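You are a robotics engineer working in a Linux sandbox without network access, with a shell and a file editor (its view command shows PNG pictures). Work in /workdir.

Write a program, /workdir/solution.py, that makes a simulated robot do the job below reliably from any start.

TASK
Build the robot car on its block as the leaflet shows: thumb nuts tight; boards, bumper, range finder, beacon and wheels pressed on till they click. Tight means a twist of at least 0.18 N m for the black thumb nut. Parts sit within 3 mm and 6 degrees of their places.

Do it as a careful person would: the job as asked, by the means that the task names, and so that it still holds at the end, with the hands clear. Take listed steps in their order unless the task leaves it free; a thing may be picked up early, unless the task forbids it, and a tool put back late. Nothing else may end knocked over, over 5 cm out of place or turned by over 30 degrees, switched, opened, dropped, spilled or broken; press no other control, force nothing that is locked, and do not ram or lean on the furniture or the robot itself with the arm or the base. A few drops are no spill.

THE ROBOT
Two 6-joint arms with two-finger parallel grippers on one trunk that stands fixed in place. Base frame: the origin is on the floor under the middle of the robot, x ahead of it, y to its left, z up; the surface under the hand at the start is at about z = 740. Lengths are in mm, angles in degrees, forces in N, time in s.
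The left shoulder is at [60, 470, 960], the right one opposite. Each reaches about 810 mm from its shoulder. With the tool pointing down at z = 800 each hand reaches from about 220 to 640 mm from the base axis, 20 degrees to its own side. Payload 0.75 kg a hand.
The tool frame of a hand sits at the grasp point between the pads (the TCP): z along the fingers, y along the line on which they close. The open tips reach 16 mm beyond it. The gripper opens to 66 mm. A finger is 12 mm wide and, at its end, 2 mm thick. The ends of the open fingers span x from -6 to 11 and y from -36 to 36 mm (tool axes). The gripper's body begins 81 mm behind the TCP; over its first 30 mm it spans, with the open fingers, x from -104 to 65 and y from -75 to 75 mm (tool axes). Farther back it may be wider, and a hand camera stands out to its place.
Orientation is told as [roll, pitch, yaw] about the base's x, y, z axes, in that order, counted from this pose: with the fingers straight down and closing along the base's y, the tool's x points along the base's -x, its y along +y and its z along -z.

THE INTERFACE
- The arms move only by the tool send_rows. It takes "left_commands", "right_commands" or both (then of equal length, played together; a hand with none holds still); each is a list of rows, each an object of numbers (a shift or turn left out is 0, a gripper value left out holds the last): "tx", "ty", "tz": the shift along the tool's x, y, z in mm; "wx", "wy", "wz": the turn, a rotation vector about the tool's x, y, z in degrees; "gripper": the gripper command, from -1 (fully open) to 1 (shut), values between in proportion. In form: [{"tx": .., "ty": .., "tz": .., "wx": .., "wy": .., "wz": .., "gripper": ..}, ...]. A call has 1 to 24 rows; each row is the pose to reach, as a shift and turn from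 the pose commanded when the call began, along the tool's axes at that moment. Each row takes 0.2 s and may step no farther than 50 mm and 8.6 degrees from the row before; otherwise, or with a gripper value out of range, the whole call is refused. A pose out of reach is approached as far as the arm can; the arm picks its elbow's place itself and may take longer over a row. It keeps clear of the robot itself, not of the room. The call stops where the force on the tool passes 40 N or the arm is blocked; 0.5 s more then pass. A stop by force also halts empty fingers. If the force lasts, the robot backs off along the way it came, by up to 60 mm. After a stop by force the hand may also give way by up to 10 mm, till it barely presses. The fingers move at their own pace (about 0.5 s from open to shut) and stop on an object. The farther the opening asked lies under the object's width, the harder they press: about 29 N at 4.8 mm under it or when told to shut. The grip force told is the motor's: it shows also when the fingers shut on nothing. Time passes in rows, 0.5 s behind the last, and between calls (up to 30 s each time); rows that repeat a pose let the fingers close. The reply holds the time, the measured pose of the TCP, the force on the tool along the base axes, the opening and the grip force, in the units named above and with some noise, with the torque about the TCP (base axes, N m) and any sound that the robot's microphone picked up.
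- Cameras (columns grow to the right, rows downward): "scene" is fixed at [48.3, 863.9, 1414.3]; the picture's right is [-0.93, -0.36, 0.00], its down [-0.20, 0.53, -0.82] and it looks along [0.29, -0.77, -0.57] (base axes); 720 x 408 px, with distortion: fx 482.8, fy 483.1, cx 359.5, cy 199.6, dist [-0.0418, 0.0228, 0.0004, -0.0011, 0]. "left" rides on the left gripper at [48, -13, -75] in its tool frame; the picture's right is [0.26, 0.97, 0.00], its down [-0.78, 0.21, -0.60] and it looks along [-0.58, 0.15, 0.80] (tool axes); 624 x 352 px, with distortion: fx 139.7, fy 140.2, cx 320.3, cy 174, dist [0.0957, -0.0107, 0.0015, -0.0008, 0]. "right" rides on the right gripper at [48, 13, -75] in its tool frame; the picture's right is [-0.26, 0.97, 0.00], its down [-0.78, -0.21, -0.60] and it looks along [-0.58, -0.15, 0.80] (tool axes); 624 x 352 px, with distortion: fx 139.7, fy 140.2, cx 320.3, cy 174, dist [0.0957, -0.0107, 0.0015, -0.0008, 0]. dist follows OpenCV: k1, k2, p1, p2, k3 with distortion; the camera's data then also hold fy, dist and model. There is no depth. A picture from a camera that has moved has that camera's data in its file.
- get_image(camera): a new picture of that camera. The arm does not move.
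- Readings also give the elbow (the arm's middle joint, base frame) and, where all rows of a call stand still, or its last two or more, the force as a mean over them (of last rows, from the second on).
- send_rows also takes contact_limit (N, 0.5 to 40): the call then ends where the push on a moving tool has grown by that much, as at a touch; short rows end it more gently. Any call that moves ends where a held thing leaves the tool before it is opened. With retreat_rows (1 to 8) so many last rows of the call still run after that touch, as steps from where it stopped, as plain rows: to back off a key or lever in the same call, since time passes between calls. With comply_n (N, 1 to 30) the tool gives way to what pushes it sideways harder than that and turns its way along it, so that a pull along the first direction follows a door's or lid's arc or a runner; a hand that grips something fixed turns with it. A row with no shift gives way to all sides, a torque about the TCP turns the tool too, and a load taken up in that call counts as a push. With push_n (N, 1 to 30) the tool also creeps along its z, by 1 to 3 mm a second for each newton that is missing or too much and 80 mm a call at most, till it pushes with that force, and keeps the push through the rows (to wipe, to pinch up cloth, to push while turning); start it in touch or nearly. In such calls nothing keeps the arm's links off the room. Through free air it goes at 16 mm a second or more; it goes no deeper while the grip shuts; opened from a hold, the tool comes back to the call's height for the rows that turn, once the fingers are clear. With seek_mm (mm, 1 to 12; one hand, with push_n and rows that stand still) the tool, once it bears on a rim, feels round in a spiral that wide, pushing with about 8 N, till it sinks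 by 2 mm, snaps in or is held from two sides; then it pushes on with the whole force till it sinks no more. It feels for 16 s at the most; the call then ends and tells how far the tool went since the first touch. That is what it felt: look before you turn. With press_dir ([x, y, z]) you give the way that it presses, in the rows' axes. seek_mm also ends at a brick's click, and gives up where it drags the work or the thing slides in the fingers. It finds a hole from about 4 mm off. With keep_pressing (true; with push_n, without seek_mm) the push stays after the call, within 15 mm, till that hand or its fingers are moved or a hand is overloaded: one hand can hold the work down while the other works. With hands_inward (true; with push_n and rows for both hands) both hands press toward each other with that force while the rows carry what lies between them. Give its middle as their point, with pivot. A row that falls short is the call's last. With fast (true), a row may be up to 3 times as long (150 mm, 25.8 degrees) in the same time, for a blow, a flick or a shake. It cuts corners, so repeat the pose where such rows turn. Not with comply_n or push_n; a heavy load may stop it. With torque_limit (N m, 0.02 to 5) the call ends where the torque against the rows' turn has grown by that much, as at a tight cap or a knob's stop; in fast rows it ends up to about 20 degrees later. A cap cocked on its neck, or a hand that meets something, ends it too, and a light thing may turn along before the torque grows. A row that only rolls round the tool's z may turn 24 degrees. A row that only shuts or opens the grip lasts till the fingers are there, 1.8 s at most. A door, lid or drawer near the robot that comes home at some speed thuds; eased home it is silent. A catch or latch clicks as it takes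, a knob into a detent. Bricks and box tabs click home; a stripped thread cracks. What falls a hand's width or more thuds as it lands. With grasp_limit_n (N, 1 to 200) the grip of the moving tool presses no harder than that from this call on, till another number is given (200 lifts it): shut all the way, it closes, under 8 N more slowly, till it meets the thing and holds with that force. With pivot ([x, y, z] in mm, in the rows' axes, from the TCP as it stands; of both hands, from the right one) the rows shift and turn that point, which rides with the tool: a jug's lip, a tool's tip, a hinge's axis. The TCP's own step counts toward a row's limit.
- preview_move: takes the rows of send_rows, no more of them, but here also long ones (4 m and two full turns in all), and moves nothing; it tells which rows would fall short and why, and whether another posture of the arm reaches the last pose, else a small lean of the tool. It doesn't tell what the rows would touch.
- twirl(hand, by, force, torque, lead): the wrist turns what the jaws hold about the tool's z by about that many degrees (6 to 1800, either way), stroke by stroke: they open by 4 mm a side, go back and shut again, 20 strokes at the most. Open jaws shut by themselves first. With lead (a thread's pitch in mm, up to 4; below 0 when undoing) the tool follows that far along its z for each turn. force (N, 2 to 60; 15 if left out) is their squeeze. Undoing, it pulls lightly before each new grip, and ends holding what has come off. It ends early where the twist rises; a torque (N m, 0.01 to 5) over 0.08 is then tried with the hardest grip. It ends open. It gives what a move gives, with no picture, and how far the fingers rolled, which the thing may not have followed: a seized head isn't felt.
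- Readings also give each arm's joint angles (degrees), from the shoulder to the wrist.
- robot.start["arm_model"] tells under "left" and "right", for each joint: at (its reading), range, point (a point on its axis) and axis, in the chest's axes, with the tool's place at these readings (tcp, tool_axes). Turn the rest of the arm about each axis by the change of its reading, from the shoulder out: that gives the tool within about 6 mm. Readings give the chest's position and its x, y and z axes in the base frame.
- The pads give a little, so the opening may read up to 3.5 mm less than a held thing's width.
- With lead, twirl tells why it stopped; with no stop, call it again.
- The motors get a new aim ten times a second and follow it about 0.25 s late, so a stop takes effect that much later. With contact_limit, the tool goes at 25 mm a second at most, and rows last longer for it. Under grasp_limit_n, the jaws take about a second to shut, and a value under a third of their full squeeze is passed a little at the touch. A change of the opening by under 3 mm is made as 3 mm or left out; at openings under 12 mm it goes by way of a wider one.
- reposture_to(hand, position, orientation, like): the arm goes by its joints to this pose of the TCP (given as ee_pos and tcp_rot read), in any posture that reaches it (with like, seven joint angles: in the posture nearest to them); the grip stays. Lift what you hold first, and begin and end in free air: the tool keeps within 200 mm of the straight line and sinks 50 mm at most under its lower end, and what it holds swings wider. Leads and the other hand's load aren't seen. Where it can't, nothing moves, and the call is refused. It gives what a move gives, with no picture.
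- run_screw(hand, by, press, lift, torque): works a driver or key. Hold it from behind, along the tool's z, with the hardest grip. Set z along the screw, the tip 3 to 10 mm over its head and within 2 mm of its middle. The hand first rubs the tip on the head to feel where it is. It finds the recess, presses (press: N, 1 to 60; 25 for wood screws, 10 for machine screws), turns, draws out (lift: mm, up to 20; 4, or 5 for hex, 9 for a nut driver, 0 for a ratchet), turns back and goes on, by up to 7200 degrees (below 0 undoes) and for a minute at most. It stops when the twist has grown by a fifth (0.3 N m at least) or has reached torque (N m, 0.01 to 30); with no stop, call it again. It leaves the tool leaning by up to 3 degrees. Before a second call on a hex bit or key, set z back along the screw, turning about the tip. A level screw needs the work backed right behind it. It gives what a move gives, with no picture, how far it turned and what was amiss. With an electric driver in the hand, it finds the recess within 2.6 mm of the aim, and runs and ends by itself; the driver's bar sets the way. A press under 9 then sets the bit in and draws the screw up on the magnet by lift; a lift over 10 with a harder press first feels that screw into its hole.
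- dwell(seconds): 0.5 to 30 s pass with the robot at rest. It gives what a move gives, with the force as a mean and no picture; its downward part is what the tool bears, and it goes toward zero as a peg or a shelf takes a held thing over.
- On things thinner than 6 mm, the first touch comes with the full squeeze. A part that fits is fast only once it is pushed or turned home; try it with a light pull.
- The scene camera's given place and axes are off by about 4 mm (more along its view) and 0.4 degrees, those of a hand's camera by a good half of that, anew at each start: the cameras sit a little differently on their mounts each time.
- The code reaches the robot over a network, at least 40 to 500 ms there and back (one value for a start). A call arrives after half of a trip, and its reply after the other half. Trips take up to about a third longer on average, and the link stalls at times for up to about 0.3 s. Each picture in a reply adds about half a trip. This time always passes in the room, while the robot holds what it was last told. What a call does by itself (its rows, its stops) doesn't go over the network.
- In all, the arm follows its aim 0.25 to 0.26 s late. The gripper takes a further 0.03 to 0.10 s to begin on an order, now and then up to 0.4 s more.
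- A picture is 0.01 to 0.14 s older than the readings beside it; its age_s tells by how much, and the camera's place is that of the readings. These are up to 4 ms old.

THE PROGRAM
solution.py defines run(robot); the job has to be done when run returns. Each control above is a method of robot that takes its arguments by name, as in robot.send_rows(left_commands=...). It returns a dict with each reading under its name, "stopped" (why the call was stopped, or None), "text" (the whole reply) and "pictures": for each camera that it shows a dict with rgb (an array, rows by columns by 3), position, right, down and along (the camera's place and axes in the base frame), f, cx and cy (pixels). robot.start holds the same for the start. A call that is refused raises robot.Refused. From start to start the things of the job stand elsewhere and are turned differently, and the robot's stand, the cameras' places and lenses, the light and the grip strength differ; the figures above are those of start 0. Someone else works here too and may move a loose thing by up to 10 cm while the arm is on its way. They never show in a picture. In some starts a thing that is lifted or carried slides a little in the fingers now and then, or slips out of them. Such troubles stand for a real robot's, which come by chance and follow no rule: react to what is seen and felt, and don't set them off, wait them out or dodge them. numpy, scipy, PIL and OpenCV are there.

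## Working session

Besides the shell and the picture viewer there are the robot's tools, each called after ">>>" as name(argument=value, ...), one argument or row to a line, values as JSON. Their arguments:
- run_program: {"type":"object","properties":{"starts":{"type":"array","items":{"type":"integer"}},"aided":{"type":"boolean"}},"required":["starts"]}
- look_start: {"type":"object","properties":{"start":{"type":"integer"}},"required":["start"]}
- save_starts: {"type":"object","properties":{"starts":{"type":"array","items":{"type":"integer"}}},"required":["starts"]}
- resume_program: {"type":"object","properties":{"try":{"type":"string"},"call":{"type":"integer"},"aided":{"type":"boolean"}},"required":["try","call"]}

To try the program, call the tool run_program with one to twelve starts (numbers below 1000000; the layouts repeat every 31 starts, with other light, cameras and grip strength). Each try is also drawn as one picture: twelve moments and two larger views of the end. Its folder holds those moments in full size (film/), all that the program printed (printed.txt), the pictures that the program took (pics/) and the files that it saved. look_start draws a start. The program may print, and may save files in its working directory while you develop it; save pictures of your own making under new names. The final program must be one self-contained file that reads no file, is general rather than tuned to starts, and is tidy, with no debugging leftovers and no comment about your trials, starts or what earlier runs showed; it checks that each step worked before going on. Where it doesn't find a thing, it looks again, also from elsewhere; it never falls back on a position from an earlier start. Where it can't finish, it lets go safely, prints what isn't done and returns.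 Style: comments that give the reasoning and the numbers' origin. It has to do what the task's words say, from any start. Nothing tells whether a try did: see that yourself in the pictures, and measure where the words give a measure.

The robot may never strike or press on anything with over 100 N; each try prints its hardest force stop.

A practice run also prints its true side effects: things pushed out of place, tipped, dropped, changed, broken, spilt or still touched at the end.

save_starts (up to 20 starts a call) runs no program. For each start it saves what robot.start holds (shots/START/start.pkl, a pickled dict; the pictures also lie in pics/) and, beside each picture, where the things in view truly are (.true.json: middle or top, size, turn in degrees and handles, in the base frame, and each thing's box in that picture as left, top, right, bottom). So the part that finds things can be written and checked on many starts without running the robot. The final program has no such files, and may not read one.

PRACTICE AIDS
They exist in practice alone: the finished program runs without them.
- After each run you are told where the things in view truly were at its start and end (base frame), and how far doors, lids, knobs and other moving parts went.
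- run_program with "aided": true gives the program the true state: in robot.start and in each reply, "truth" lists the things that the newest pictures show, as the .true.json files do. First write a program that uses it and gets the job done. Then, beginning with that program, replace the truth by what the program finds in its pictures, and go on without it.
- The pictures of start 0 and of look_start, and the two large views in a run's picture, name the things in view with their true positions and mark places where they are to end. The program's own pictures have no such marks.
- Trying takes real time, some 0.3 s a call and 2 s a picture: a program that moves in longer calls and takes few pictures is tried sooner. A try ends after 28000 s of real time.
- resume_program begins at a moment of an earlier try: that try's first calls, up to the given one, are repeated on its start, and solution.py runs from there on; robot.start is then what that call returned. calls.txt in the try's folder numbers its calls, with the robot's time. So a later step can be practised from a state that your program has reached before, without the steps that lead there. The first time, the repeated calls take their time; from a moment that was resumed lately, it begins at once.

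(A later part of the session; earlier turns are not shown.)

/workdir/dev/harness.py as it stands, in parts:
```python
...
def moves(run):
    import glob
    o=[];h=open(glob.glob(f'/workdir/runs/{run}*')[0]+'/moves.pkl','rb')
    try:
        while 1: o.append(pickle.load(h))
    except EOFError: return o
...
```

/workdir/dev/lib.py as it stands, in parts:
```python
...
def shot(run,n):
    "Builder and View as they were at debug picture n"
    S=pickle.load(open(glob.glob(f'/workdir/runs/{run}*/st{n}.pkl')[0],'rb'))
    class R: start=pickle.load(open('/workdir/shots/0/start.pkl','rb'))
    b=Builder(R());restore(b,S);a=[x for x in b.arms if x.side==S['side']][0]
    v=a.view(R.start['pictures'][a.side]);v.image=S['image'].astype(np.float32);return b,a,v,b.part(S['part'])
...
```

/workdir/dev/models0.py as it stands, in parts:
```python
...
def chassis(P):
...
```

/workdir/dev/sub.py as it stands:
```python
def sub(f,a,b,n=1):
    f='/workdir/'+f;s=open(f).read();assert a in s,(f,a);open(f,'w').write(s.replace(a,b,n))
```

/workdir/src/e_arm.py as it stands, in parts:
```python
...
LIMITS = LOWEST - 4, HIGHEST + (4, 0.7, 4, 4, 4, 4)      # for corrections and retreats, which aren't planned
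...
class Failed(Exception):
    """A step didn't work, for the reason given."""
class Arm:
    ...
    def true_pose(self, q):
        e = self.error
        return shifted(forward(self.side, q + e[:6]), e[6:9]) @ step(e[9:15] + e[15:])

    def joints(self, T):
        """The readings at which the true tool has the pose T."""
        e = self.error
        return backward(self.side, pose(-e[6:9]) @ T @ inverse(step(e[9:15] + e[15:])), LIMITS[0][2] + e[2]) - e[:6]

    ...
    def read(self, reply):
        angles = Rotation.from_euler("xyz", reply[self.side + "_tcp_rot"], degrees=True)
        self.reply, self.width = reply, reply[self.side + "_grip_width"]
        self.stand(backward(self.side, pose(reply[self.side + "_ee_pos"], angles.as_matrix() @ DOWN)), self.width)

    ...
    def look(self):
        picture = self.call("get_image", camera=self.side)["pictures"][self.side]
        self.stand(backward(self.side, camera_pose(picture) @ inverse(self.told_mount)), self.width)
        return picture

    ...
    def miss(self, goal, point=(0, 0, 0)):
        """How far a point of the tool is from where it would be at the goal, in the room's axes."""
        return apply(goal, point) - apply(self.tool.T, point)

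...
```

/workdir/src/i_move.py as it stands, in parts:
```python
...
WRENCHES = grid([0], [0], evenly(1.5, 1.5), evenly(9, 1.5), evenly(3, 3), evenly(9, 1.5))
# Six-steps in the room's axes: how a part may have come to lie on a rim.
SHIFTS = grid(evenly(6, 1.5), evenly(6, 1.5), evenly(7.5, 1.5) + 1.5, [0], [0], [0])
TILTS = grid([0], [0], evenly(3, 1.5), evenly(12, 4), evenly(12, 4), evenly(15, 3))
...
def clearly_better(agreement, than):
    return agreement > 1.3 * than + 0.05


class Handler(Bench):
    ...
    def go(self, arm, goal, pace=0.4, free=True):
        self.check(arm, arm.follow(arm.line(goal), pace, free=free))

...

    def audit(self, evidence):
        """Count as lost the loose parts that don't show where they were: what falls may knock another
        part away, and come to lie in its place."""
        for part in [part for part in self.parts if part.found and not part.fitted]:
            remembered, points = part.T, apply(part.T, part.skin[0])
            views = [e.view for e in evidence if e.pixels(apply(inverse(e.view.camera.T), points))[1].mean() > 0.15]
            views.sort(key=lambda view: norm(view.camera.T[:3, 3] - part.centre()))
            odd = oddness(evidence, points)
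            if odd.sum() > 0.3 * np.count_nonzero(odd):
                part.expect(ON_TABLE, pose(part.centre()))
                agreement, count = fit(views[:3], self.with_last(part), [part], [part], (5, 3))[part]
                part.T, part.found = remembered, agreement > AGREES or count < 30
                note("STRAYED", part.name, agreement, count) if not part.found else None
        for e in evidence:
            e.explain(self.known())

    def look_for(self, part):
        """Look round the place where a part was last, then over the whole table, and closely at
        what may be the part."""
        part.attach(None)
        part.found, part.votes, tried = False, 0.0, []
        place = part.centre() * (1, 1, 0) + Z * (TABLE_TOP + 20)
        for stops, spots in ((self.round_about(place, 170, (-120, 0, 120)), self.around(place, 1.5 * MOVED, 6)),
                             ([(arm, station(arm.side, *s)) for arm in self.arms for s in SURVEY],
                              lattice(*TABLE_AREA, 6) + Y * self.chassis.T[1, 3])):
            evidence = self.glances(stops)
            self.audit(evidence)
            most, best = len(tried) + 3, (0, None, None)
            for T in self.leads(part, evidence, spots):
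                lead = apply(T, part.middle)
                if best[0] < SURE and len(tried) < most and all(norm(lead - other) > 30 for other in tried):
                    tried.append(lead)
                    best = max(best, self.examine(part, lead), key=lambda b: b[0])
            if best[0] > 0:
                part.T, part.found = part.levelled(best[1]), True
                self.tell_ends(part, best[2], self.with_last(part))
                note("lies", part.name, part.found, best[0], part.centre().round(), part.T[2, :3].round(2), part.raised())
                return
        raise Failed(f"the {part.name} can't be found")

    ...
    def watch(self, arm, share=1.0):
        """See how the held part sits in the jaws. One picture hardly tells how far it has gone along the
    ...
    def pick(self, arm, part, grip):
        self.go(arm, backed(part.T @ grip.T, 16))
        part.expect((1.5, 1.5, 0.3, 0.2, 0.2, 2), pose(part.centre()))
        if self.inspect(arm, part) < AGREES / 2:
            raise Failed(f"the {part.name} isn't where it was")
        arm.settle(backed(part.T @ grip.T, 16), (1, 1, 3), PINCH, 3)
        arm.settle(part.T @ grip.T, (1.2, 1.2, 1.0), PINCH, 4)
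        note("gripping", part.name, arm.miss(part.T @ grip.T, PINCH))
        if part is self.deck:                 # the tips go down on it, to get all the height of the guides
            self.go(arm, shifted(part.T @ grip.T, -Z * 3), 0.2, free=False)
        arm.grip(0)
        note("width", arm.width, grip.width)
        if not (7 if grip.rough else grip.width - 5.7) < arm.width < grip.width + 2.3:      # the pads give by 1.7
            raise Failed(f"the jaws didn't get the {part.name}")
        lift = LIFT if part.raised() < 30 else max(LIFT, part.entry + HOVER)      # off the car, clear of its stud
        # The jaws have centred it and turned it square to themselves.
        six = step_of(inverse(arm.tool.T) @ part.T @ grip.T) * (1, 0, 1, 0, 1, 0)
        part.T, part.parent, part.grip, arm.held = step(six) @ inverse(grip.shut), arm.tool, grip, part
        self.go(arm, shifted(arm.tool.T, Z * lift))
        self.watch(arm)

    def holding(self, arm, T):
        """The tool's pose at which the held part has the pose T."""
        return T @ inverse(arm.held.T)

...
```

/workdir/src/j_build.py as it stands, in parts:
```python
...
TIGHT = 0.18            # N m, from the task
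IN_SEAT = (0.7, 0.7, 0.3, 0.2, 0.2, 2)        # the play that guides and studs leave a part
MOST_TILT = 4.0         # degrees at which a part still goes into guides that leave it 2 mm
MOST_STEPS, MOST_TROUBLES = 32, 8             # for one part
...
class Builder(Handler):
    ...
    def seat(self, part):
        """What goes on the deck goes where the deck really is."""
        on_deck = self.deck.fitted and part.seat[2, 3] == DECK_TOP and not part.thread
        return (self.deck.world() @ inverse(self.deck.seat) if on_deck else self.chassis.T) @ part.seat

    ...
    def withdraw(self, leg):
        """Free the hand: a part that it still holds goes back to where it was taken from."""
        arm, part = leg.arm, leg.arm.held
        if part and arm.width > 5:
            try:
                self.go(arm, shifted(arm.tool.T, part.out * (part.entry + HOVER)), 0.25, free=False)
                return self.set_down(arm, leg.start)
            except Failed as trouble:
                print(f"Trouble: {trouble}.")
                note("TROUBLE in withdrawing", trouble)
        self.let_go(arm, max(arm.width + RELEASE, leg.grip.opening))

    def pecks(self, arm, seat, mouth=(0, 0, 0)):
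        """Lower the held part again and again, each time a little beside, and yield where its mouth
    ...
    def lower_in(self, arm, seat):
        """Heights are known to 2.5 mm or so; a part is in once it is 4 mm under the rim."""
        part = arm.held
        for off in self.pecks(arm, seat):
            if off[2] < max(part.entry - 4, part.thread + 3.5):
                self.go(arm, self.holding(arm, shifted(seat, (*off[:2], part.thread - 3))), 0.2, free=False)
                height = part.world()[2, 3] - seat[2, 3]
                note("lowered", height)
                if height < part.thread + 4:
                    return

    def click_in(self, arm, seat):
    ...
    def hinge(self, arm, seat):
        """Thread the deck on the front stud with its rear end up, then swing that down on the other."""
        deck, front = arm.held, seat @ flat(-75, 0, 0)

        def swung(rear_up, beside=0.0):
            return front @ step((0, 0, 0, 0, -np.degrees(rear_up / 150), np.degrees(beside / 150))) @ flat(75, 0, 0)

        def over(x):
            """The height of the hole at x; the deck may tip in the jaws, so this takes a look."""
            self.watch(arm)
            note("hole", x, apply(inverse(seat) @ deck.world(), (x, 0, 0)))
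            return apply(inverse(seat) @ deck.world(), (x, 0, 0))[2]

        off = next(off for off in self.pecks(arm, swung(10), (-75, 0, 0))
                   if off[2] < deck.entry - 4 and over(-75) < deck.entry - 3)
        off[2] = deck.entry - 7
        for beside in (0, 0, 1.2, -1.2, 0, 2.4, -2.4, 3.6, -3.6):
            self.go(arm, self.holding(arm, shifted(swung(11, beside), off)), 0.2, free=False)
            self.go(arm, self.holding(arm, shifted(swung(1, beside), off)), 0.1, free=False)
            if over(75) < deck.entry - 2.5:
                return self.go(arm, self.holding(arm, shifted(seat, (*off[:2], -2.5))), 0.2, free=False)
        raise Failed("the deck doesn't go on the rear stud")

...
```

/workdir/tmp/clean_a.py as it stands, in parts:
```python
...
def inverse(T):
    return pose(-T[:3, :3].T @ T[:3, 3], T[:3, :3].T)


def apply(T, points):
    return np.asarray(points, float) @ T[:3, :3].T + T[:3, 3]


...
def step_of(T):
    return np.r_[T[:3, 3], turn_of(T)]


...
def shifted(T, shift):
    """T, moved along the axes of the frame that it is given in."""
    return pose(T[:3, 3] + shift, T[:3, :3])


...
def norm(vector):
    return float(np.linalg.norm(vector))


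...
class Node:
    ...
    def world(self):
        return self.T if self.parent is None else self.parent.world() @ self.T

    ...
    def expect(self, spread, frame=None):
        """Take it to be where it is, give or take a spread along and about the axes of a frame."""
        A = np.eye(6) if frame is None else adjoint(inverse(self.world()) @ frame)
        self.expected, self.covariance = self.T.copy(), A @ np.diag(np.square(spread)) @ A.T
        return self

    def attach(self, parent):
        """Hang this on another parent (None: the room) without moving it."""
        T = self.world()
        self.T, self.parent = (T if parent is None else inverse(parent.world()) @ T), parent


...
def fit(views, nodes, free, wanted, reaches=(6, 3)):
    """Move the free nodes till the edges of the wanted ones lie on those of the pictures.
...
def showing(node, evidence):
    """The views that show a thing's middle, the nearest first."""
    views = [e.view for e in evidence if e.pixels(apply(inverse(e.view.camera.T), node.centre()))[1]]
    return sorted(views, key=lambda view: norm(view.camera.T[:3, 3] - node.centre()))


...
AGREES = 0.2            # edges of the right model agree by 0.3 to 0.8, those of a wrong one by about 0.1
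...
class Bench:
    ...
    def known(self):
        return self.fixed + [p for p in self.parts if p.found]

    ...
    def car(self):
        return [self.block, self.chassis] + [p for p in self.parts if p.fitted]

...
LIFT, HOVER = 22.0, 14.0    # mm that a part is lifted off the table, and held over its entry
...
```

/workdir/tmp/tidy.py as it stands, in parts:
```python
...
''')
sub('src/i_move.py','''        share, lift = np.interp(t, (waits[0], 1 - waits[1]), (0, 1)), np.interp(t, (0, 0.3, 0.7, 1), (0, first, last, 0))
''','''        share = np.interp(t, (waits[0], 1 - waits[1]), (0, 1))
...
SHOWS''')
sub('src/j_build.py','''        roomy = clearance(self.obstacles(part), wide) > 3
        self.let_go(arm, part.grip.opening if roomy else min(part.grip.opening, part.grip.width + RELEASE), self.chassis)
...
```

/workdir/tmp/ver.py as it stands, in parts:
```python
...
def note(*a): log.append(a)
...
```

```bash
cd /workdir && cp -r src tmp/src_ctx12a && cat > tmp/e1.py <<'E'
exec(open('/workdir/dev/sub.py').read())
sub('src/j_build.py','''        """Heights are known to 2.5 mm or so; a part is in once it is 4 mm under the rim."""
        part = arm.held
        for off in self.pecks(arm, seat):
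            if off[2] < max(part.entry - 4, part.thread + 3.5):
                self.go(arm, self.holding(arm, shifted(seat, (*off[:2], part.thread - 3))), 0.2, free=False)
                height = part.world()[2, 3] - seat[2, 3]
                note("lowered", height)
                if height < part.thread + 4:
                    return
''','''        """Heights are known to 2.5 mm or so; a part is in once it is 4 mm under the rim. Far down a stud
        it would jam if it were pulled up again, while it slides the rest of the way once it is let go."""
        part = arm.held
        for off in self.pecks(arm, seat):
            if off[2] < max(part.entry - 4, part.thread + 3.5):
                for _ in range(2):
                    self.go(arm, self.holding(arm, shifted(seat, (*off[:2], part.thread - 3))), 0.2, free=False)
                    height = part.world()[2, 3] - seat[2, 3]
                    note("lowered", height)
                    if height < part.thread + 4:
                        return
                    if height > part.entry - 8:
                        break
                else:
                    return
''')
sub('src/j_build.py','''        """Free the hand: a part that it still holds goes back to where it was taken from."""''',
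'''        """Free the hand: a part that it still holds goes back to where it was taken from, unless it is caught."""''')
sub('src/j_build.py','''                self.go(arm, shifted(arm.tool.T, part.out * (part.entry + HOVER)), 0.25, free=False)
''','''                self.draw_out(arm, part.out * (part.entry + HOVER), 0.25)
''')
sub('src/i_move.py','''        self.go(arm, shifted(arm.tool.T, Z * lift))
        self.watch(arm)
''','''        self.draw_out(arm, Z * lift)
        self.watch(arm)

    def draw_out(self, arm, by, pace=0.4):
        """A hand that stays a centimetre short has the part caught on something, and mustn't carry it off."""
        goal = arm.true_pose(np.clip(arm.joints(shifted(arm.tool.T, by)), *LIMITS))
        self.go(arm, goal, pace)
        note("short by", arm.miss(goal)) if norm(arm.miss(goal)) > 3 else None
        if norm(arm.miss(goal)) > 10:
            raise Failed(f"the {arm.held.name} is caught")
''')
sub('src/i_move.py','''    def audit(self, evidence):
''','''    def follow_chassis(self, evidence):
        """The chassis lies loose on its block: a part that jams may have drawn it out of its place."""
        self.block.attach(None)
        views, was, agreements = showing(self.chassis, evidence)[:3], self.chassis.T, []
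        for spread, reaches in ((IN_SEAT, (5, 3)), ((6, 6, 3, 3, 3, 5), (12, 8, 5, 3))):
            self.chassis.T = was
            self.chassis.expect(spread)
            agreements.append(fit(views, self.known(), [self.chassis], self.car(), reaches)[self.chassis][0])
        note("chassis?", np.array(agreements), step_of(inverse(was) @ self.chassis.T))
        if not clearly_better(agreements[1], max(agreements[0], 0.75 * AGREES)):
            self.chassis.T = was

    def audit(self, evidence):
''')
sub('src/i_move.py','''            self.audit(evidence)
''','''            self.follow_chassis(evidence)
            self.audit(evidence)
''')
sub('src/j_build.py','''IN_SEAT = (0.7, 0.7, 0.3, 0.2, 0.2, 2)        # the play that guides and studs leave a part
''','')
sub('src/i_move.py','''# Six-steps in the room's axes: how a part may have come to lie on a rim.
''','''# Six-steps in the room's axes: the play that guides and studs leave a part, and how it may have come to
# lie on a rim.
IN_SEAT = (0.7, 0.7, 0.3, 0.2, 0.2, 2)
''')
E
python tmp/e1.py; grep -n "def showing" -A10 src/*.py; cat dev/sub.py
```

```text
src/d_search.py:90:def showing(node, evidence):
src/d_search.py-91-    """The views that show a thing's middle, the nearest first."""
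src/d_search.py-92-    views = [e.view for e in evidence if e.pixels(apply(inverse(e.view.camera.T), node.centre()))[1]]
src/d_search.py-93-    return sorted(views, key=lambda view: norm(view.camera.T[:3, 3] - node.centre()))
src/d_search.py-94-
src/d_search.py-95-
src/d_search.py-96-def oddness(evidence, points):
src/d_search.py-97-    """How unexplained each point looks on the whole, over the pictures that show it."""
src/d_search.py-98-    total, weight = np.zeros((2, len(points)))
src/d_search.py-99-    for e in evidence:
src/d_search.py-100-        p = apply(inverse(e.view.camera.T), points)
def sub(f,a,b,n=1):
    f='/workdir/'+f;s=open(f).read();assert a in s,(f,a);open(f,'w').write(s.replace(a,b,n))
```

```bash
cd /workdir && cat dev/s.sh; grep -n "TROUBLE\|STRAYED\|^leg\|^lies\|^travel\|SLID\|^placed\|^twists\|RIVAL" runs/062_start22/notes.txt | cut -c1-200 | sed -n '/leg deck/,$p' | head -70
```

```text
#!/bin/bash
# summary of the runs with this prefix (default: newest)
p=${1:-$(ls /workdir/runs | tail -1 | cut -c1-3)}
for d in /workdir/runs/${p}*; do echo "== $(basename $d) $(grep checkpoint $d/notes.txt | tail -1)"; grep -E "TROUBLE|FAILED|DONE|SLID|^room|^travel|FLIP|STRAYED|RIVAL|^lies" $d/notes.txt | cut -c1-140
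awk '/^peck/{n++} /^placed/{printf "%s:%d ", substr($2,1,5), n; n=0} END{print ""}' $d/notes.txt; done
163:leg deck right 6.79 True lean [0, 0] [-102.55  -13.2     7.1 ] slant 0 
175:SLID deck 0.49 [0.6 0.6] [-0.05 -0.07  0.37  1.64 -0.02  0.03] 21.60
178:SLID deck 0.50 [0.6 0.6] [-0.01  0.05  0.23  1.64 -0.04  0.08] 21.60
181:SLID deck 0.49 [0.6 0.6] [ 0.01 -0.02  0.32  1.5  -0.54 -0.  ] 21.60
184:SLID deck 0.50 [0.61 0.62] [-0.07 -0.06  0.48  1.05 -0.1   0.02] 21.90
187:SLID deck 0.50 [0.62 0.62] [ 0.   -0.08  0.52  1.33 -0.16  0.19] 21.90
190:TROUBLE the deck fell out of the jaws
191:STRAYED rear nut 0.12 46
212:lies deck True 1.77 [507. -25. 832.] [-0.06  0.27  0.96] 62.92
239:lies rear nut True 0.85 [649. -66. 750.] [ 0.68 -0.    0.73] -0.03
240:leg deck right 7.13 True lean [16, 0] [-102.55  -13.2     7.7 ] slant 0 
252:SLID deck 0.41 [0.5  0.61] [-0.15 -0.19  0.78  2.66 -1.2  -0.04] 21.60
255:SLID deck 0.42 [0.51 0.62] [-0.    0.09  0.34  2.32  0.03  0.02] 21.60
258:SLID deck 0.46 [0.5  0.61] [0.07 0.01 0.37 1.91 0.25 0.21] 21.90
261:TROUBLE the deck fell out of the jaws
265:lies deck True 1.41 [ 454. -118.  790.] [-0.34  0.01  0.94] 0.33
266:leg deck right 6.97 True lean [20, 0] [-102.55  -13.2     7.1 ] slant 0 
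278:SLID deck 0.52 [0.63 0.62] [-0.07 -0.17  0.2   1.1  -1.92  0.11] 21.60
281:SLID deck 0.53 [0.63 0.63] [-0.11 -0.1   0.26  1.16 -1.49  0.01] 21.60
284:SLID deck 0.42 [0.42 0.65] [-0.32 -0.01  0.88  2.65 -0.95 -0.67] 21.60
287:SLID deck 0.49 [0.65 0.64] [-0.19 -0.06  0.5  -1.09  3.47 -1.01] 21.60
293:placed deck 0.69 else 0.70 [-1.6   0.12 -0.59] 0.47
295:leg front nut right 4.13 True lean [18, 18] [ 0.  0. 10.] slant 0 
296:travel right 0.81 0.50 -0.70 [402. -17. 887.] [ 410. -297.  807.]
308:placed front nut 0.78 else 0.81 [ 0.56  1.83 -2.75] 0.00
335:TROUBLE the jaws missed the front nut
342:TROUBLE the jaws missed the front nut
349:twists [0.   0.   0.   0.45 0.43 0.4 ]
351:placed front nut 0.65 else 0.64 [-1.48  0.96  1.13] 0.00
353:TROUBLE no hand has the reach and the room for the rear nut
359:lies rear nut True 1.59 [653. -66. 747.] [ 0. -0.  1.] -0.12
360:leg right wheel right 3.91 False lean [24, 0] [ 0.  0. 27.] slant 0 
369:leg rear nut right 10.07 True lean [54, 54] [ 0.  0. 10.] slant 0 
381:placed rear nut 0.46 else 0.57 [ 1.53  1.46 -1.08] 0.00
484:twists [0.   0.   0.   0.04 0.03 0.01 0.02 0.06 0.05 0.05 0.1  0.15 0.1  0.12 0.17 0.18 0.31 0.35 0.35]
486:placed rear nut 0.61 else 0.61 [ 0.01  0.8  -1.33] -0.00
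488:leg controller board right 8.58 True lean [42, 42] [  0. -10.   6.] slant 0 
501:leg breadboard right 7.36 True lean [30, 30] [  0. -12.   7.] slant 0 
516:leg battery left 13.90 False lean [0, 0] [ 0.  0. 32.] slant 0 
525:leg battery left 10.39 True lean [60, 60] [ 0.  0. 39.] slant 0 
537:placed battery 0.43 else 0.63 [ 2.54  0.44 -1.78] -1.45
539:leg beacon right 5.84 True lean [36, 54] [ 0.  0. 20.] slant 0 
552:leg range finder right 13.59 False lean [0, 0] [ 2.   0.  18.2] slant 0 
561:leg range finder left 9.84 False lean [48, 42] [ 2.   0.  18.2] slant 0 
570:leg range finder left 4.14 True lean [12, 12] [ 2.   0.  18.2] slant 0 
595:TROUBLE the range finder doesn't show where it should be in the jaws
602:lies range finder True 1.00 [338. 117. 750.] [-1. -0.  0.] 0.56
603:leg range finder left 5.83 True lean [42, 48] [ 2.   0.  18.2] slant 0 
617:leg left wheel left 4.75 True lean [6, 30] [ 0.  0. 27.] slant 0 
631:leg right wheel right 4.80 True lean [6, 30] [ 0.  0. 27.] slant 0 
```

```bash
cd /workdir && sed -n '163,192p;240,294p' runs/062_start22/notes.txt | cut -c1-150; grep -c "deck fell" runs/0[456]*/notes.txt | grep -v ":0"; for d in runs/05[36]* runs/06*; do awk -v d=$d '/^leg deck/{on=1} on&&/^peck/{n++} on&&/^hole 75/{h++} on&&/SLID/{s++} /^placed deck/{printf "%s pecks %d rear %d slid %d\n", d,n,h,s; exit}' $d/notes.txt; done
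```

```text
leg deck right 6.79 True lean [0, 0] [-102.55  -13.2     7.1 ] slant 0 
there? deck 0.73 else 0.15 7.26 0.10
  #278 see 0.72/514 block 0.31 tool [0.1 0.1 0.3 0.1 0.3 0.0] part [0.0 -0.4 -0.2 -0.1 -0.1 -0.0]
  #280 see 0.65/630 block 0.25 tool [0.0 0.1 -0.1 0.0 0.0 -0.0] part [-0.2 0.1 -0.2 -0.1 -0.0 -0.0]
gripping deck [ 0.26  0.29 -0.45]
width 21.60 22.10
  #285 see 0.59/719 block 0.26 tool [0.0 -0.0 0.1 0.0 0.1 0.0] part [-0.1 0.6 -0.1 0.0 -0.0 0.2]
  #287 see 0.58/694 chass 0.01 tool [-0.0 0.2 0.1 -0.0 -0.0 -0.0] part [0.0 -0.0 -0.1 -0.1 0.0 -0.0]
  #289 see 0.59/691 chass 0.01 tool [-0.0 0.0 0.1 -0.0 -0.0 -0.0] part [-0.0 0.0 -0.0 -0.0 -0.0 -0.0]
peck [0 0 0] [0.07 0.9  7.22]
  #291 see 0.59/693 chass 0.02 tool [0.0 -0.0 -0.1 0.0 0.0 -0.0] part [-0.1 -0.2 1.4 0.6 -0.8 -0.0]
hole -75 [-74.72   1.06   7.46]
SLID deck 0.49 [0.6 0.6] [-0.05 -0.07  0.37  1.64 -0.02  0.03] 21.60
  #294 see 0.60/708 chass 0.01 tool [-0.1 0.0 0.1 -0.0 -0.0 -0.0] part [0.1 0.0 -0.1 0.1 -0.0 -0.0]
hole 75 [75.68  2.56 20.48]
SLID deck 0.50 [0.6 0.6] [-0.01  0.05  0.23  1.64 -0.04  0.08] 21.60
  #297 see 0.60/700 chass 0.02 tool [-0.1 -0.0 0.0 -0.0 -0.0 -0.0] part [-0.0 0.0 -0.0 -0.1 -0.0 -0.0]
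hole 75 [75.93  2.68 20.55]
SLID deck 0.49 [0.6 0.6] [ 0.01 -0.02  0.32  1.5  -0.54 -0.  ] 21.60
  #300 see 0.60/695 chass 0.02 tool [0.1 0.0 0.0 -0.0 0.0 0.0] part [0.0 -0.0 -0.0 0.0 -0.0 -0.0]
hole 75 [76.22  3.57 20.68]
SLID deck 0.50 [0.61 0.62] [-0.07 -0.06  0.48  1.05 -0.1   0.02] 21.90
  #303 see 0.61/685 chass 0.03 tool [-0.1 -0.0 -0.0 0.0 -0.0 -0.0] part [-0.0 -0.0 0.1 -0.0 0.1 0.0]
hole 75 [76.35  1.67 20.76]
SLID deck 0.50 [0.62 0.62] [ 0.   -0.08  0.52  1.33 -0.16  0.19] 21.90
  #306 see 0.60/685 chass 0.03 tool [-0.1 0.1 0.1 -0.0 -0.0 -0.0] part [-0.0 -0.0 0.1 -0.2 0.1 0.0]
hole 75 [76.31  1.78 20.72]
TROUBLE the deck fell out of the jaws
STRAYED rear nut 0.12 46
examine deck 1.08 0.35 -0.05 [507. -19. 815.] [ 0.1  0.3 -1. ]
leg deck right 7.13 True lean [16, 0] [-102.55  -13.2     7.7 ] slant 0 
there? deck 0.70 else 0.27 2.03 1.21
  #365 see 0.69/477 block 0.32 tool [0.0 -0.1 0.2 0.0 -0.0 -0.0] part [-0.1 -0.1 0.1 -0.0 0.1 0.0]
  #367 see 0.63/568 block 0.26 tool [-0.1 -0.0 -0.0 0.0 -0.0 -0.0] part [-0.0 -0.1 -0.0 -0.0 0.0 -0.0]
gripping deck [-0.53 -0.28  0.43]
width 21.60 22.10
  #376 see 0.59/704 block 0.26 tool [-0.1 0.2 0.0 -0.0 -0.0 -0.0] part [-0.2 0.8 1.3 -0.0 -0.9 0.3]
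  #378 see 0.58/698 chass 0.01 tool [-0.1 -0.1 0.0 -0.0 -0.0 -0.0] part [-0.0 -0.0 -0.0 -0.1 -0.0 0.0]
  #380 see 0.58/698 chass 0.01 tool [0.1 0.0 0.1 -0.0 0.0 0.0] part [0.0 -0.0 -0.0 0.1 0.0 0.0]
peck [0 0 0] [ 0.41  0.79 10.06]
  #382 see 0.59/701 chass 0.01 tool [-0.1 -0.2 -0.2 0.0 0.0 -0.0] part [-0.0 -0.1 0.3 0.3 -0.2 -0.0]
hole -75 [-74.38   1.12  10.28]
SLID deck 0.41 [0.5  0.61] [-0.15 -0.19  0.78  2.66 -1.2  -0.04] 21.60
  #385 see 0.62/695 chass 0.02 tool [0.1 0.0 0.1 -0.0 -0.0 0.0] part [-0.0 -0.0 0.1 -0.0 0.0 0.0]
hole 75 [74.95  2.77 20.64]
SLID deck 0.42 [0.51 0.62] [-0.    0.09  0.34  2.32  0.03  0.02] 21.60
  #388 see 0.62/706 chass 0.02 tool [0.0 -0.0 -0.0 0.0 -0.0 0.0] part [-0.0 0.0 -0.0 -0.1 -0.0 -0.0]
hole 75 [75.15  2.63 20.82]
SLID deck 0.46 [0.5  0.61] [0.07 0.01 0.37 1.91 0.25 0.21] 21.90
  #391 see 0.61/693 chass 0.03 tool [-0.1 -0.1 -0.1 0.0 -0.0 -0.0] part [0.0 0.0 -0.0 -0.0 -0.0 -0.0]
hole 75 [75.2   3.48 21.06]
TROUBLE the deck fell out of the jaws
examine deck 0.83 0.09 -0.15 [ 450. -111.  772.] [ 0.1 -0.2  1. ]
examine deck 0.78 0.11 -0.29 [ 447. -108.  752.] [ 0.2  0.2 -0.9]
examine deck 0.80 0.57 0.05 [ 454. -118.  790.] [-0.3  0.   0.9]
lies deck True 1.41 [ 454. -118.  790.] [-0.34  0.01  0.94] 0.33
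leg deck right 6.97 True lean [20, 0] [-102.55  -13.2     7.1 ] slant 0 
there? deck 0.77 else 0.00 36.98 176.87
  #415 see 0.76/486 drive 0.22 tool [0.6 0.0 0.4 0.0 0.2 0.1] part [-0.0 -0.9 -0.2 0.0 0.1 -0.0]
  #417 see 0.73/591 drive 0.18 tool [0.2 -0.1 -0.0 -0.0 0.1 0.0] part [-0.0 0.4 -0.3 0.0 -0.1 -0.0]
gripping deck [0.74 0.35 0.69]
width 21.60 22.10
  #423 see 0.63/689 cell  0.41 tool [-0.0 -0.1 0.0 -0.0 0.0 0.0] part [-0.4 -0.6 0.2 1.6 -0.7 -0.0]
  #425 see 0.56/690 chass 0.01 tool [-0.2 0.1 0.1 -0.0 -0.0 -0.0] part [0.0 0.1 -0.2 -0.2 -0.1 -0.1]
  #427 see 0.58/674 chass 0.02 tool [-0.1 -0.1 0.0 -0.0 -0.0 0.0] part [0.1 0.1 -0.1 -0.0 -0.1 -0.0]
peck [0 0 0] [-0.27  0.41  9.75]
  #429 see 0.61/677 chass 0.02 tool [-0.1 -0.1 -0.0 0.0 -0.0 -0.0] part [0.2 -0.0 0.0 1.3 -0.2 -0.0]
hole -75 [-74.82   0.93   9.71]
SLID deck 0.52 [0.63 0.62] [-0.07 -0.17  0.2   1.1  -1.92  0.11] 21.60
  #432 see 0.63/683 chass 0.02 tool [-0.0 0.1 0.2 -0.0 -0.0 -0.0] part [0.0 0.0 -0.1 -0.1 -0.0 -0.0]
hole 75 [74.88  1.6  19.79]
SLID deck 0.53 [0.63 0.63] [-0.11 -0.1   0.26  1.16 -1.49  0.01] 21.60
  #435 see 0.63/648 chass 0.03 tool [-0.1 0.0 0.0 -0.0 -0.0 0.0] part [-0.1 0.0 0.1 -0.0 0.1 0.0]
hole 75 [75.21  2.3  20.14]
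SLID deck 0.42 [0.42 0.65] [-0.32 -0.01  0.88  2.65 -0.95 -0.67] 21.60
  #438 see 0.65/633 chass 0.02 tool [-0.0 0.1 0.1 -0.0 -0.0 0.0] part [-0.0 -0.0 0.1 -0.0 0.0 -0.0]
hole 75 [73.29  3.93 20.9 ]
SLID deck 0.49 [0.65 0.64] [-0.19 -0.06  0.5  -1.09  3.47 -1.01] 21.60
  #441 see 0.65/686 chass 0.39 tool [0.3 -0.2 -0.3 0.1 0.0 0.0] part [-0.0 -0.0 0.1 -0.0 0.1 0.0]
hole 75 [72.7  -4.26 18.72]
  #444 see 0.66/632 chass 0.35 tool [0.0 -0.0 -0.1 0.0 0.0 -0.1] part [0.1 -0.9 0.0 2.7 0.3 -0.5]
hole 75 [74.74 -0.6  10.22]
  #449 see 0.69/421 chass 0.45 tool [-0.4 -0.2 -0.3 0.0 -0.1 -0.1] part [-1.6 0.1 -0.3 -0.1 0.1 0.5]
placed deck 0.69 else 0.70 [-1.6   0.12 -0.59] 0.47
== checkpoint 449 deck
runs/046_start8/notes.txt:1
runs/052_start13/notes.txt:1
runs/053_start14/notes.txt:1
runs/062_start22/notes.txt:2
runs/053_start11 pecks 1 rear 1 slid 0
runs/053_start14 pecks 1 rear 1 slid 0
runs/053_start15 pecks 1 rear 1 slid 0
runs/056_start31 pecks 1 rear 1 slid 0
runs/056_start32 pecks 1 rear 1 slid 0
runs/056_start33 pecks 1 rear 1 slid 1
runs/056_start34 pecks 1 rear 1 slid 1
runs/056_start35 pecks 1 rear 1 slid 0
runs/061_start16 pecks 1 rear 1 slid 0
runs/061_start17 pecks 1 rear 1 slid 0
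runs/061_start18 pecks 6 rear 1 slid 1
runs/061_start19 pecks 1 rear 1 slid 1
runs/062_start19 pecks 1 rear 1 slid 0
runs/062_start20 pecks 1 rear 1 slid 0
runs/062_start21 pecks 1 rear 1 slid 0
runs/062_start22 pecks 3 rear 13 slid 12awk: fatal: cannot open file `runs/060_start37/notes.txt' for reading: No such file or directory
```

```bash
cd /workdir && for d in runs/04[6-9]* runs/05* runs/06*; do [ -f $d/notes.txt ] && grep "^hole" $d/notes.txt | tr -d '[]' | awk -v d=$(basename $d) '{s=s sprintf(" | %s %.1f %.1f %.1f", $2=="75"?"R":"F", $3-$2,$4,$5)} END{if(s)print d, substr(s,1,200)}'; done; grep -n "deck fell" -B12 runs/053_start14/notes.txt runs/052_start13/notes.txt | cut -c1-170
```

```text
047_start2  | F -0.2 -1.3 7.2 | R -0.4 -2.9 18.2 | R -0.4 -2.6 16.0 | R -0.6 -2.5 16.4 | R -0.6 -4.2 16.3 | R -0.9 -3.4 18.6 | R -0.7 -0.9 16.3 | R -0.7 -6.6 16.3 | R -1.6 1.5 6.9
047_start7  | F -0.9 -0.5 6.3 | R -2.0 -0.4 9.0
047_start8  | F -0.5 -0.5 8.6 | R -0.2 -0.6 11.8
048_start0  | F -0.9 0.1 8.1 | R -1.3 0.8 11.1
048_start5  | F -0.6 -0.3 8.6 | R -1.6 0.1 11.2
048_start9  | F -0.4 0.3 8.0 | R -0.7 0.3 10.6
049_start10  | F -0.5 -0.5 6.8 | R -1.0 -0.2 9.3
049_start12  | F -0.5 -0.3 7.4 | R -1.0 -0.4 11.0
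049_start6  | F -0.4 -0.1 10.0 | R -0.2 -0.5 10.3
052_start13  | F -0.7 -1.0 6.3 | R -1.4 -0.7 10.6
053_start11  | F -1.1 0.7 7.9 | R -0.7 0.5 11.0
053_start14  | F -0.9 1.0 7.1 | R -1.4 0.5 11.9
053_start15  | F -1.0 0.7 4.8 | R -0.6 0.7 9.5
055_start15  | F 0.1 -0.1 8.8 | R 0.1 -3.1 17.8 | R -0.3 -2.3 17.8 | R -0.0 -2.2 17.9 | R 0.0 -3.4 17.8 | R 0.4 -2.5 17.9 | R -0.3 3.4 9.5
056_start31  | F -1.0 0.5 6.3 | R -0.6 0.2 10.5
056_start32  | F -0.3 0.7 8.8 | R -0.0 0.2 10.9
056_start33  | F -0.9 0.4 7.2 | R -1.2 0.4 10.0
056_start34  | F -0.2 0.0 8.2 | R -0.4 0.7 10.2
056_start35  | F -0.9 -0.3 6.7 | R -0.6 -0.1 11.2
061_start16  | F -1.1 0.1 8.2 | R -1.4 -0.2 10.8
061_start17  | F -0.8 -0.5 8.2 | R -0.2 0.9 12.6
061_start18  | F -0.5 -0.1 11.1 | R -0.6 0.7 9.7
061_start19  | F -0.3 0.3 8.8 | R -0.2 0.1 11.7
062_start19  | F 0.1 0.2 8.5 | R -0.2 0.4 11.0
062_start20  | F -0.7 -0.5 7.8 | R -0.7 0.2 10.3
062_start21  | F -0.7 -0.9 8.2 | R -0.3 -0.3 10.1
062_start22  | F 0.3 1.1 7.5 | R 0.7 2.6 20.5 | R 0.9 2.7 20.6 | R 1.2 3.6 20.7 | R 1.3 1.7 20.8 | R 1.3 1.8 20.7 | F 0.6 1.1 10.3 | R -0.0 2.8 20.6 | R 0.2 2.6 20.8 | R 0.2 3.5 21.1 | F 0.2 0.9 9.7 | R -0.1 1.6 
runs/053_start14/notes.txt-164-gripping deck [-0.48 -0.04 -1.23]
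runs/053_start14/notes.txt-165-width 21.80 22.10
runs/053_start14/notes.txt-166-  #232 see 0.65/613 block 0.00 tool [0.0 0.0 0.0 0.0 0.0 0.0] part [0.0 0.2 0.5 -0.2 -0.4 -0.2]
runs/053_start14/notes.txt-167-  #234 see 0.67/634 chass 0.54 tool [0.2 0.0 0.4 -0.0 0.0 -0.0] part [0.2 -0.1 -2.5 2.5 0.8 0.1]
runs/053_start14/notes.txt-168-  #239 see 0.79/584 chass 0.56 tool [0.2 0.0 -0.1 -0.0 0.0 -0.0] part [0.5 -0.5 -0.3 0.1 -0.1 0.4]
runs/053_start14/notes.txt-169-leg deck left 5.76 True lean [0, 0] [-102.55   13.2     7.1 ] slant 0 
runs/053_start14/notes.txt-170-there? deck 0.82 else 0.63 0.82 0.02 0.01
runs/053_start14/notes.txt-171-  #242 see 0.81/471 bumpe 0.55 tool [0.7 0.6 0.8 -0.0 0.1 -0.2] part [0.5 1.2 -0.2 -0.0 0.1 0.1]
runs/053_start14/notes.txt-172-  #244 see 0.76/570 bumpe 0.57 tool [0.0 0.0 0.4 -0.0 0.0 -0.0] part [-0.1 0.0 -0.2 0.0 0.0 0.0]
runs/053_start14/notes.txt-173-gripping deck [-0.78  0.44  0.09]
runs/053_start14/notes.txt-174-width 21.80 22.10
runs/053_start14/notes.txt-175-  #251 see 0.71/652 block 0.29 tool [0.1 0.1 0.2 -0.0 -0.0 -0.0] part [0.0 -0.4 0.6 -0.0 -0.2 -0.2]
runs/053_start14/notes.txt:176:TROUBLE the deck fell out of the jaws
--
runs/052_start13/notes.txt-212-lowered 0.54
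runs/052_start13/notes.txt-213-  #338 see 0.49/34 cell  0.34 tool [0.1 0.3 0.2 -0.0 -0.0 0.1] part [-0.1 0.3 0.0 0.0 0.0 0.1]
runs/052_start13/notes.txt-214-placed short spacer 0.49 else 0.48 0.01 0.00
runs/052_start13/notes.txt-215-== checkpoint 338 short spacer
runs/052_start13/notes.txt-216-leg deck right 5.64 True lean [0, 0] [-102.55  -13.2     7.1 ] slant 0 
runs/052_start13/notes.txt-217-there? deck 0.74 else 0.60 0.38 1.11 0.33
runs/052_start13/notes.txt-218-  #340 see 0.76/517 block 0.32 tool [0.1 0.1 -0.3 -0.0 -0.0 -0.0] part [0.1 0.1 -0.1 0.0 -0.1 -0.0]
runs/052_start13/notes.txt-219-  #342 see 0.71/604 block 0.40 tool [0.1 0.1 -0.2 -0.0 -0.0 -0.0] part [-0.1 -0.2 -0.1 0.0 -0.1 0.0]
runs/052_start13/notes.txt-220-gripping deck [-0.26 -0.44  0.37]
runs/052_start13/notes.txt-221-width 21.60 22.10
runs/052_start13/notes.txt-222-  #347 see 0.66/696 block 0.42 tool [0.0 0.1 -0.0 0.0 -0.0 -0.0] part [-0.4 0.8 0.9 0.1 -0.7 -0.1]
runs/052_start13/notes.txt-223-DROP deck 0.79 [500. -53. 905.] over table 141.82
runs/052_start13/notes.txt:224:TROUBLE the deck fell out of the jaws
```

```bash
cd /workdir && cat > tmp/t22.py <<'E'
exec(open('/workdir/dev/lib.py').read())
def trace(run):
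    L=open(glob.glob(f'runs/{run}*')[0]+'/notes.txt').read().split('\n');M=moves(run)
    for i,l in enumerate(L):
        if l.startswith('hole -75'):
            n=int(re.match(r'  #(\d+)',L[i-1])[1]);b,a,v,p=shot(run,n);S=inverse(b.seat(p));o=[]
            for m in M:
                if n-2<m['n']<=n+5 and m['held']=='deck':
                    W=S@a.true_pose(m['q'])@p.T;o.append('F%s R%s'%(apply(W,(-75,0,0))[1:].round(1),apply(W,(75,0,0))[1:].round(1)))
            print(run,' '.join(o))
for r in ['062_start22','062_start21','062_start20','062_start19','061_start17','061_start16','056_start31','056_start32','053_start11','053_start15']: trace(r)
E
python tmp/t22.py
```

```text
062_start22 F[0.9 7.7] R[ 0.8 21. ] F[ 1.5 10.4] R[ 1.5 22.1] F[ 2.  12.8] R[ 2.3 15.8] F[ 1.  10.7] R[ 1.5 16.6] F[ 2.2 13.3] R[ 2.7 11.3]
062_start22 F[ 0.9 10.4] R[ 1.1 21.2] F[0.6 7.7] R[ 2.  18.8] F[ 2.2 11.8] R[ 2.8 13.2] F[1.5 8.5] R[ 2.4 12.5] F[ 2.2 11.2] R[2.3 6.6]
062_start22 F[0.8 9.6] R[ 1.2 20.5] F[ 0.7 10.3] R[ 0.5 21.6] F[ 1.6 14.1] R[ 1.5 16.6] F[ 0.4 10. ] R[ 1.  18.3] F[ 1.7 13.2] R[ 1.8 13. ]
062_start21 F[-0.9  8.4] R[-1.4 18.1] F[-1.3  7.9] R[-0.9 18.2] F[-0.9  8.7] R[-0.3 10.4] F[-1.   0.2] R[-0.3  1.2] F[-1.3  1.2] R[-0.4  1.9]
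062_start20 F[-0.3  8. ] R[-0.4 18. ] F[-0.5  8.2] R[ 0.2 19. ] F[-0.1  9.8] R[ 0.4 10.8] F[-0.1  0.1] R[0.4 1.2] F[-0.2  0.4] R[0.3 1.5]
062_start19 F[0.3 8.4] R[ 0.6 18. ] F[0.4 9.1] R[ 0.4 19.5] F[1.  9.7] R[ 0.6 11.1] F[ 0.1 -0.7] R[-0.   0.3] F[ 0.2 -0.7] R[0.1 0.3]
061_start17 F[0.2 8.1] R[ 2.2 18.8] F[ 0.  10.5] R[ 0.7 21.8] F[ 0.1 10.6] R[ 1.1 12.4] F[ 0.4 -0.4] R[ 0.8 -0.1] F[ 0.  -0.3] R[0.4 0. ]
061_start16 F[-0.1  8.4] R[-0.1 18.3] F[0.4 9.6] R[ 0.4 20.5] F[-0.1  9.9] R[-0.1 10.8] F[-0.4 -0.2] R[-0.2  0.6] F[-0.5 -0.2] R[-0.3  0.6]
056_start31 F[0.8 6.3] R[ 0.6 15.5] F[1.2 8. ] R[ 0.8 18.7] F[0.6 8.8] R[ 0.4 10. ] F[ 0.9 -0.1] R[0.4 0.7] F[0.8 1.9] R[0.5 2.3]
056_start32 F[0.4 8.7] R[-0.2 18.2] F[ 0.4 11.4] R[ 0.1 22.6] F[0.  9.4] R[-0.2 10.6] F[-0.1 -0.1] R[-0.4  0.7] F[ 0.1 -0.4] R[-0.3  0.4]
053_start11 F[0.7 8. ] R[ 1.1 17.9] F[ 0.9 11. ] R[ 0.3 21.8] F[1.1 9.6] R[ 0.7 11.2] F[ 0.6 -0.8] R[ 0.6 -0.7] F[ 0.9 -0.6] R[ 0.7 -0.4]
053_start15 F[0.6 4.8] R[ 0.7 13.9] F[1.  7.9] R[ 1.4 18.3] F[0.2 8.7] R[0.6 9.6] F[ 0.2 -0.4] R[0.8 0.2] F[ 0.3 -0.1] R[0.7 0.5]
```

```bash
cd /workdir && cat > tmp/e2.py <<'E'
exec(open('/workdir/dev/sub.py').read())
sub('src/j_build.py','''            """The height of the hole at x; the deck may tip in the jaws, so this takes a look."""''','''            """Where the hole at x is; the deck may tip in the jaws, so this takes a look."""''')
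sub('src/j_build.py','''            return apply(inverse(seat) @ deck.world(), (x, 0, 0))[2]
''','''            return apply(inverse(seat) @ deck.world(), (x, 0, 0))
''')
sub('src/j_build.py','''over(-75) < deck.entry - 3)
        off[2] = deck.entry - 7
        for beside in (0, 0, 1.2, -1.2, 0, 2.4, -2.4, 3.6, -3.6):
            self.go(arm, self.holding(arm, shifted(swung(11, beside), off)), 0.2, free=False)
            self.go(arm, self.holding(arm, shifted(swung(1, beside), off)), 0.1, free=False)
            if over(75) < deck.entry - 2.5:
                return self.go(arm, self.holding(arm, shifted(seat, (*off[:2], -2.5))), 0.2, free=False)
''','''over(-75)[2] < deck.entry - 3)
        off, drift = np.r_[off[:2] / 3, deck.entry - 7], 0.0      # most of that is the hole's play, not an error
        for beside in (0, 0, 0, 1.2, -1.2, 2.4, -2.4):
            self.go(arm, self.holding(arm, shifted(swung(12, beside - drift), off)), 0.2, free=False)
            self.go(arm, self.holding(arm, shifted(swung(1, beside - drift), off)), 0.1, free=False)
            if (hole := over(75))[2] < deck.entry - 2.5:
                return self.go(arm, self.holding(arm, shifted(seat, (*off[:2], -2.5))), 0.2, free=False)
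            drift += 0.7 * (hole[1] - off[1] - beside)      # a hole that misses glides off to that side
''')
E
python tmp/e2.py; sed -n '295,360p' runs/062_start22/notes.txt | cut -c1-170
```

```text
leg front nut right 4.13 True lean [18, 18] [ 0.  0. 10.] slant 0 
travel right 0.81 0.50 -0.70 [402. -17. 887.] [ 410. -297.  807.]
there? front nut 0.76 else 0.75 0.02 0.01
  #452 see 0.74/62 block 0.00 tool [-0.0 0.0 -0.1 0.0 -0.0 -0.0] part [0.1 -0.1 -0.0 0.0 0.0 0.5]
  #454 see 0.74/74 block 0.00 tool [-0.0 -0.0 -0.1 0.0 -0.0 -0.0] part [0.0 -0.0 -0.0 0.0 0.0 -0.0]
gripping front nut [0.42 0.84 0.62]
width 24.60 25.40
  #460 see 0.75/73 block 0.00 tool [0.0 0.0 0.0 0.0 0.0 0.0] part [0.5 -0.2 0.2 0.0 1.3 -0.0]
  #463 see 0.74/70 deck 0.71 tool [-1.0 0.2 -0.3 0.0 -0.0 -0.1] part [-0.0 -0.0 -0.0 0.0 0.1 -0.0]
  #465 see 0.74/67 deck 0.70 tool [-0.0 0.0 0.0 0.0 0.0 -0.0] part [0.0 -0.0 -0.0 0.0 0.1 -0.0]
peck [0 0 0] [0.21 1.62 5.46]
lowered 5.54
  #471 see 0.78/63 deck 0.68 tool [1.0 0.3 -0.2 -0.0 0.0 -0.0] part [-0.0 0.5 -0.1 -0.0 0.0 0.1]
placed front nut 0.78 else 0.81 [ 0.56  1.83 -2.75] 0.00
stroke left 18.00 -332 -492 5.95
160 None 5.95 24.30 [0.16] [-3.75 -2.92  0.98]
160 None 5.50 24.30 [0.1] [-1.52 -1.11  1.07]
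160 None 5.06 24.30 [0.13] [-1.59 -1.32  0.14]
160 None 4.61 24.60 [0.11] [-0.8  -0.2   0.97]
160 None 4.17 24.80 [0.14] [-1.58 -0.93  0.88]
160 None 3.73 24.30 [0.15] [-1.68 -1.06  0.82]
160 None 3.28 24.30 [0.14] [-1.54 -0.94  0.82]
160 None 2.84 24.60 [0.01] [-1.26  0.13  0.49]
160 None 2.39 24.60 [-0.04] [-1.08 -0.01 -0.01]
160 None 1.95 24.60 [0.12] [-1.04 -0.2   1.57]
160 None 1.50 24.60 [0.17] [-0.9  -0.63  0.85]
160 None 1.06 24.80 [0.16] [-0.92 -0.23  0.45]
121.24 None 0.61 24.60 [0.13] [ 1.29  1.66 -0.61]
36 None 0.28 31.60 [-0.06  0.1   0.06] [ 2.34 -0.4   1.2 ]
36 None 0.28 31.60 [0.08 0.06 0.11] [ 2.38 -1.15  1.28]
36 None 0.28 24.60 [0.15 0.11 0.17] [-4.19 -4.02  3.94]
36 None 0.18 24.00 [0.07 0.14 0.18] [-4.   -4.88  4.15]
36 None 0.08 24.30 [0.07 0.1  0.19] [-4.41 -4.88  4.35]
36 None 0.00 24.00 [ 0.08 -0.06  0.18] [-4.83 -4.62  4.36]
36 None 0.00 24.00 [0.09 0.1  0.18] [-4.81 -4.89  4.37]
36 None 0.00 24.00 [0.08 0.13 0.18] [-4.81 -4.99  4.47]
36 None 0.00 24.00 [0.09 0.14 0.21] [-4.72 -5.82  4.1 ]
36 None 0.00 24.00 [0.15 0.23 0.26] [-5.41 -5.43  3.8 ]
36 None 0.00 23.20 [0.36 0.49 0.32] [-6.33 -7.    4.36]
36 stopped in row 5 (left hand): the held thing left the tool; the comman 0.00 0.00 [0.28 0.13  nan] [-15.43 -15.35  -0.21]
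TROUBLE the jaws missed the front nut
stroke left 18.00 -332 -492 0.00
36 None 0.00 31.10 [0.07 0.07 0.04] [-1.23  2.3  -0.42]
36 None 0.00 31.10 [ 0.09 -0.08 -0.02] [-0.99  1.29 -1.88]
36 None 0.00 24.60 [0.29 0.44 0.49] [-0.21 -1.25 -0.35]
36 None 0.00 24.60 [0.36 0.29 0.33] [-2.37 -2.7   0.16]
36 stopped in row 7 (left hand): the held thing left the tool; the comman 0.00 0.00 [0.26 0.34  nan] [-15.48 -12.63  -2.37]
TROUBLE the jaws missed the front nut
stroke left 18.00 -332 -492 0.00
36 None 0.00 31.10 [ 0.07  0.06 -0.05] [-0.68  1.6  -0.13]
36 None 0.00 31.10 [-0.07  0.08  0.08] [0.15 0.53 0.3 ]
36 None 0.00 24.00 [0.53 0.38 0.41] [ 2.84 -0.77  0.87]
36 None 0.00 24.00 [0.51 0.38 0.34] [ 0.86 -2.    1.05]
36 None 0.00 23.80 [0.48 0.19 0.36] [-6.84 -7.96  1.42]
twists [0.   0.   0.   0.45 0.43 0.4 ]
  #645 see 0.65/51 deck 0.67 tool [1.1 -0.1 -0.1 -0.0 0.1 -0.0] part [-0.3 0.1 -0.1 -0.0 0.0 0.1]
placed front nut 0.65 else 0.64 [-1.48  0.96  1.13] 0.00
== checkpoint 645 front nut
TROUBLE no hand has the reach and the room for the rear nut
examine rear nut 0.86 0.62 0.04 [653. -66. 747.] [-0.  0.  1.]
examine rear nut 0.89 0.63 0.04 [653. -66. 747.] [0.1 0.  1. ]
examine rear nut 0.85 0.62 0.09 [653. -66. 747.] [-0.  0.  1.]
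examine rear nut 0.89 0.61 0.09 [653. -66. 747.] [0. 0. 1.]
examine rear nut 0.86 0.62 0.09 [653. -66. 747.] [0. 0. 1.]
lies rear nut True 1.59 [653. -66. 747.] [ 0. -0.  1.] -0.12
leg right wheel right 3.91 False lean [24, 0] [ 0.  0. 27.] slant 0 
```

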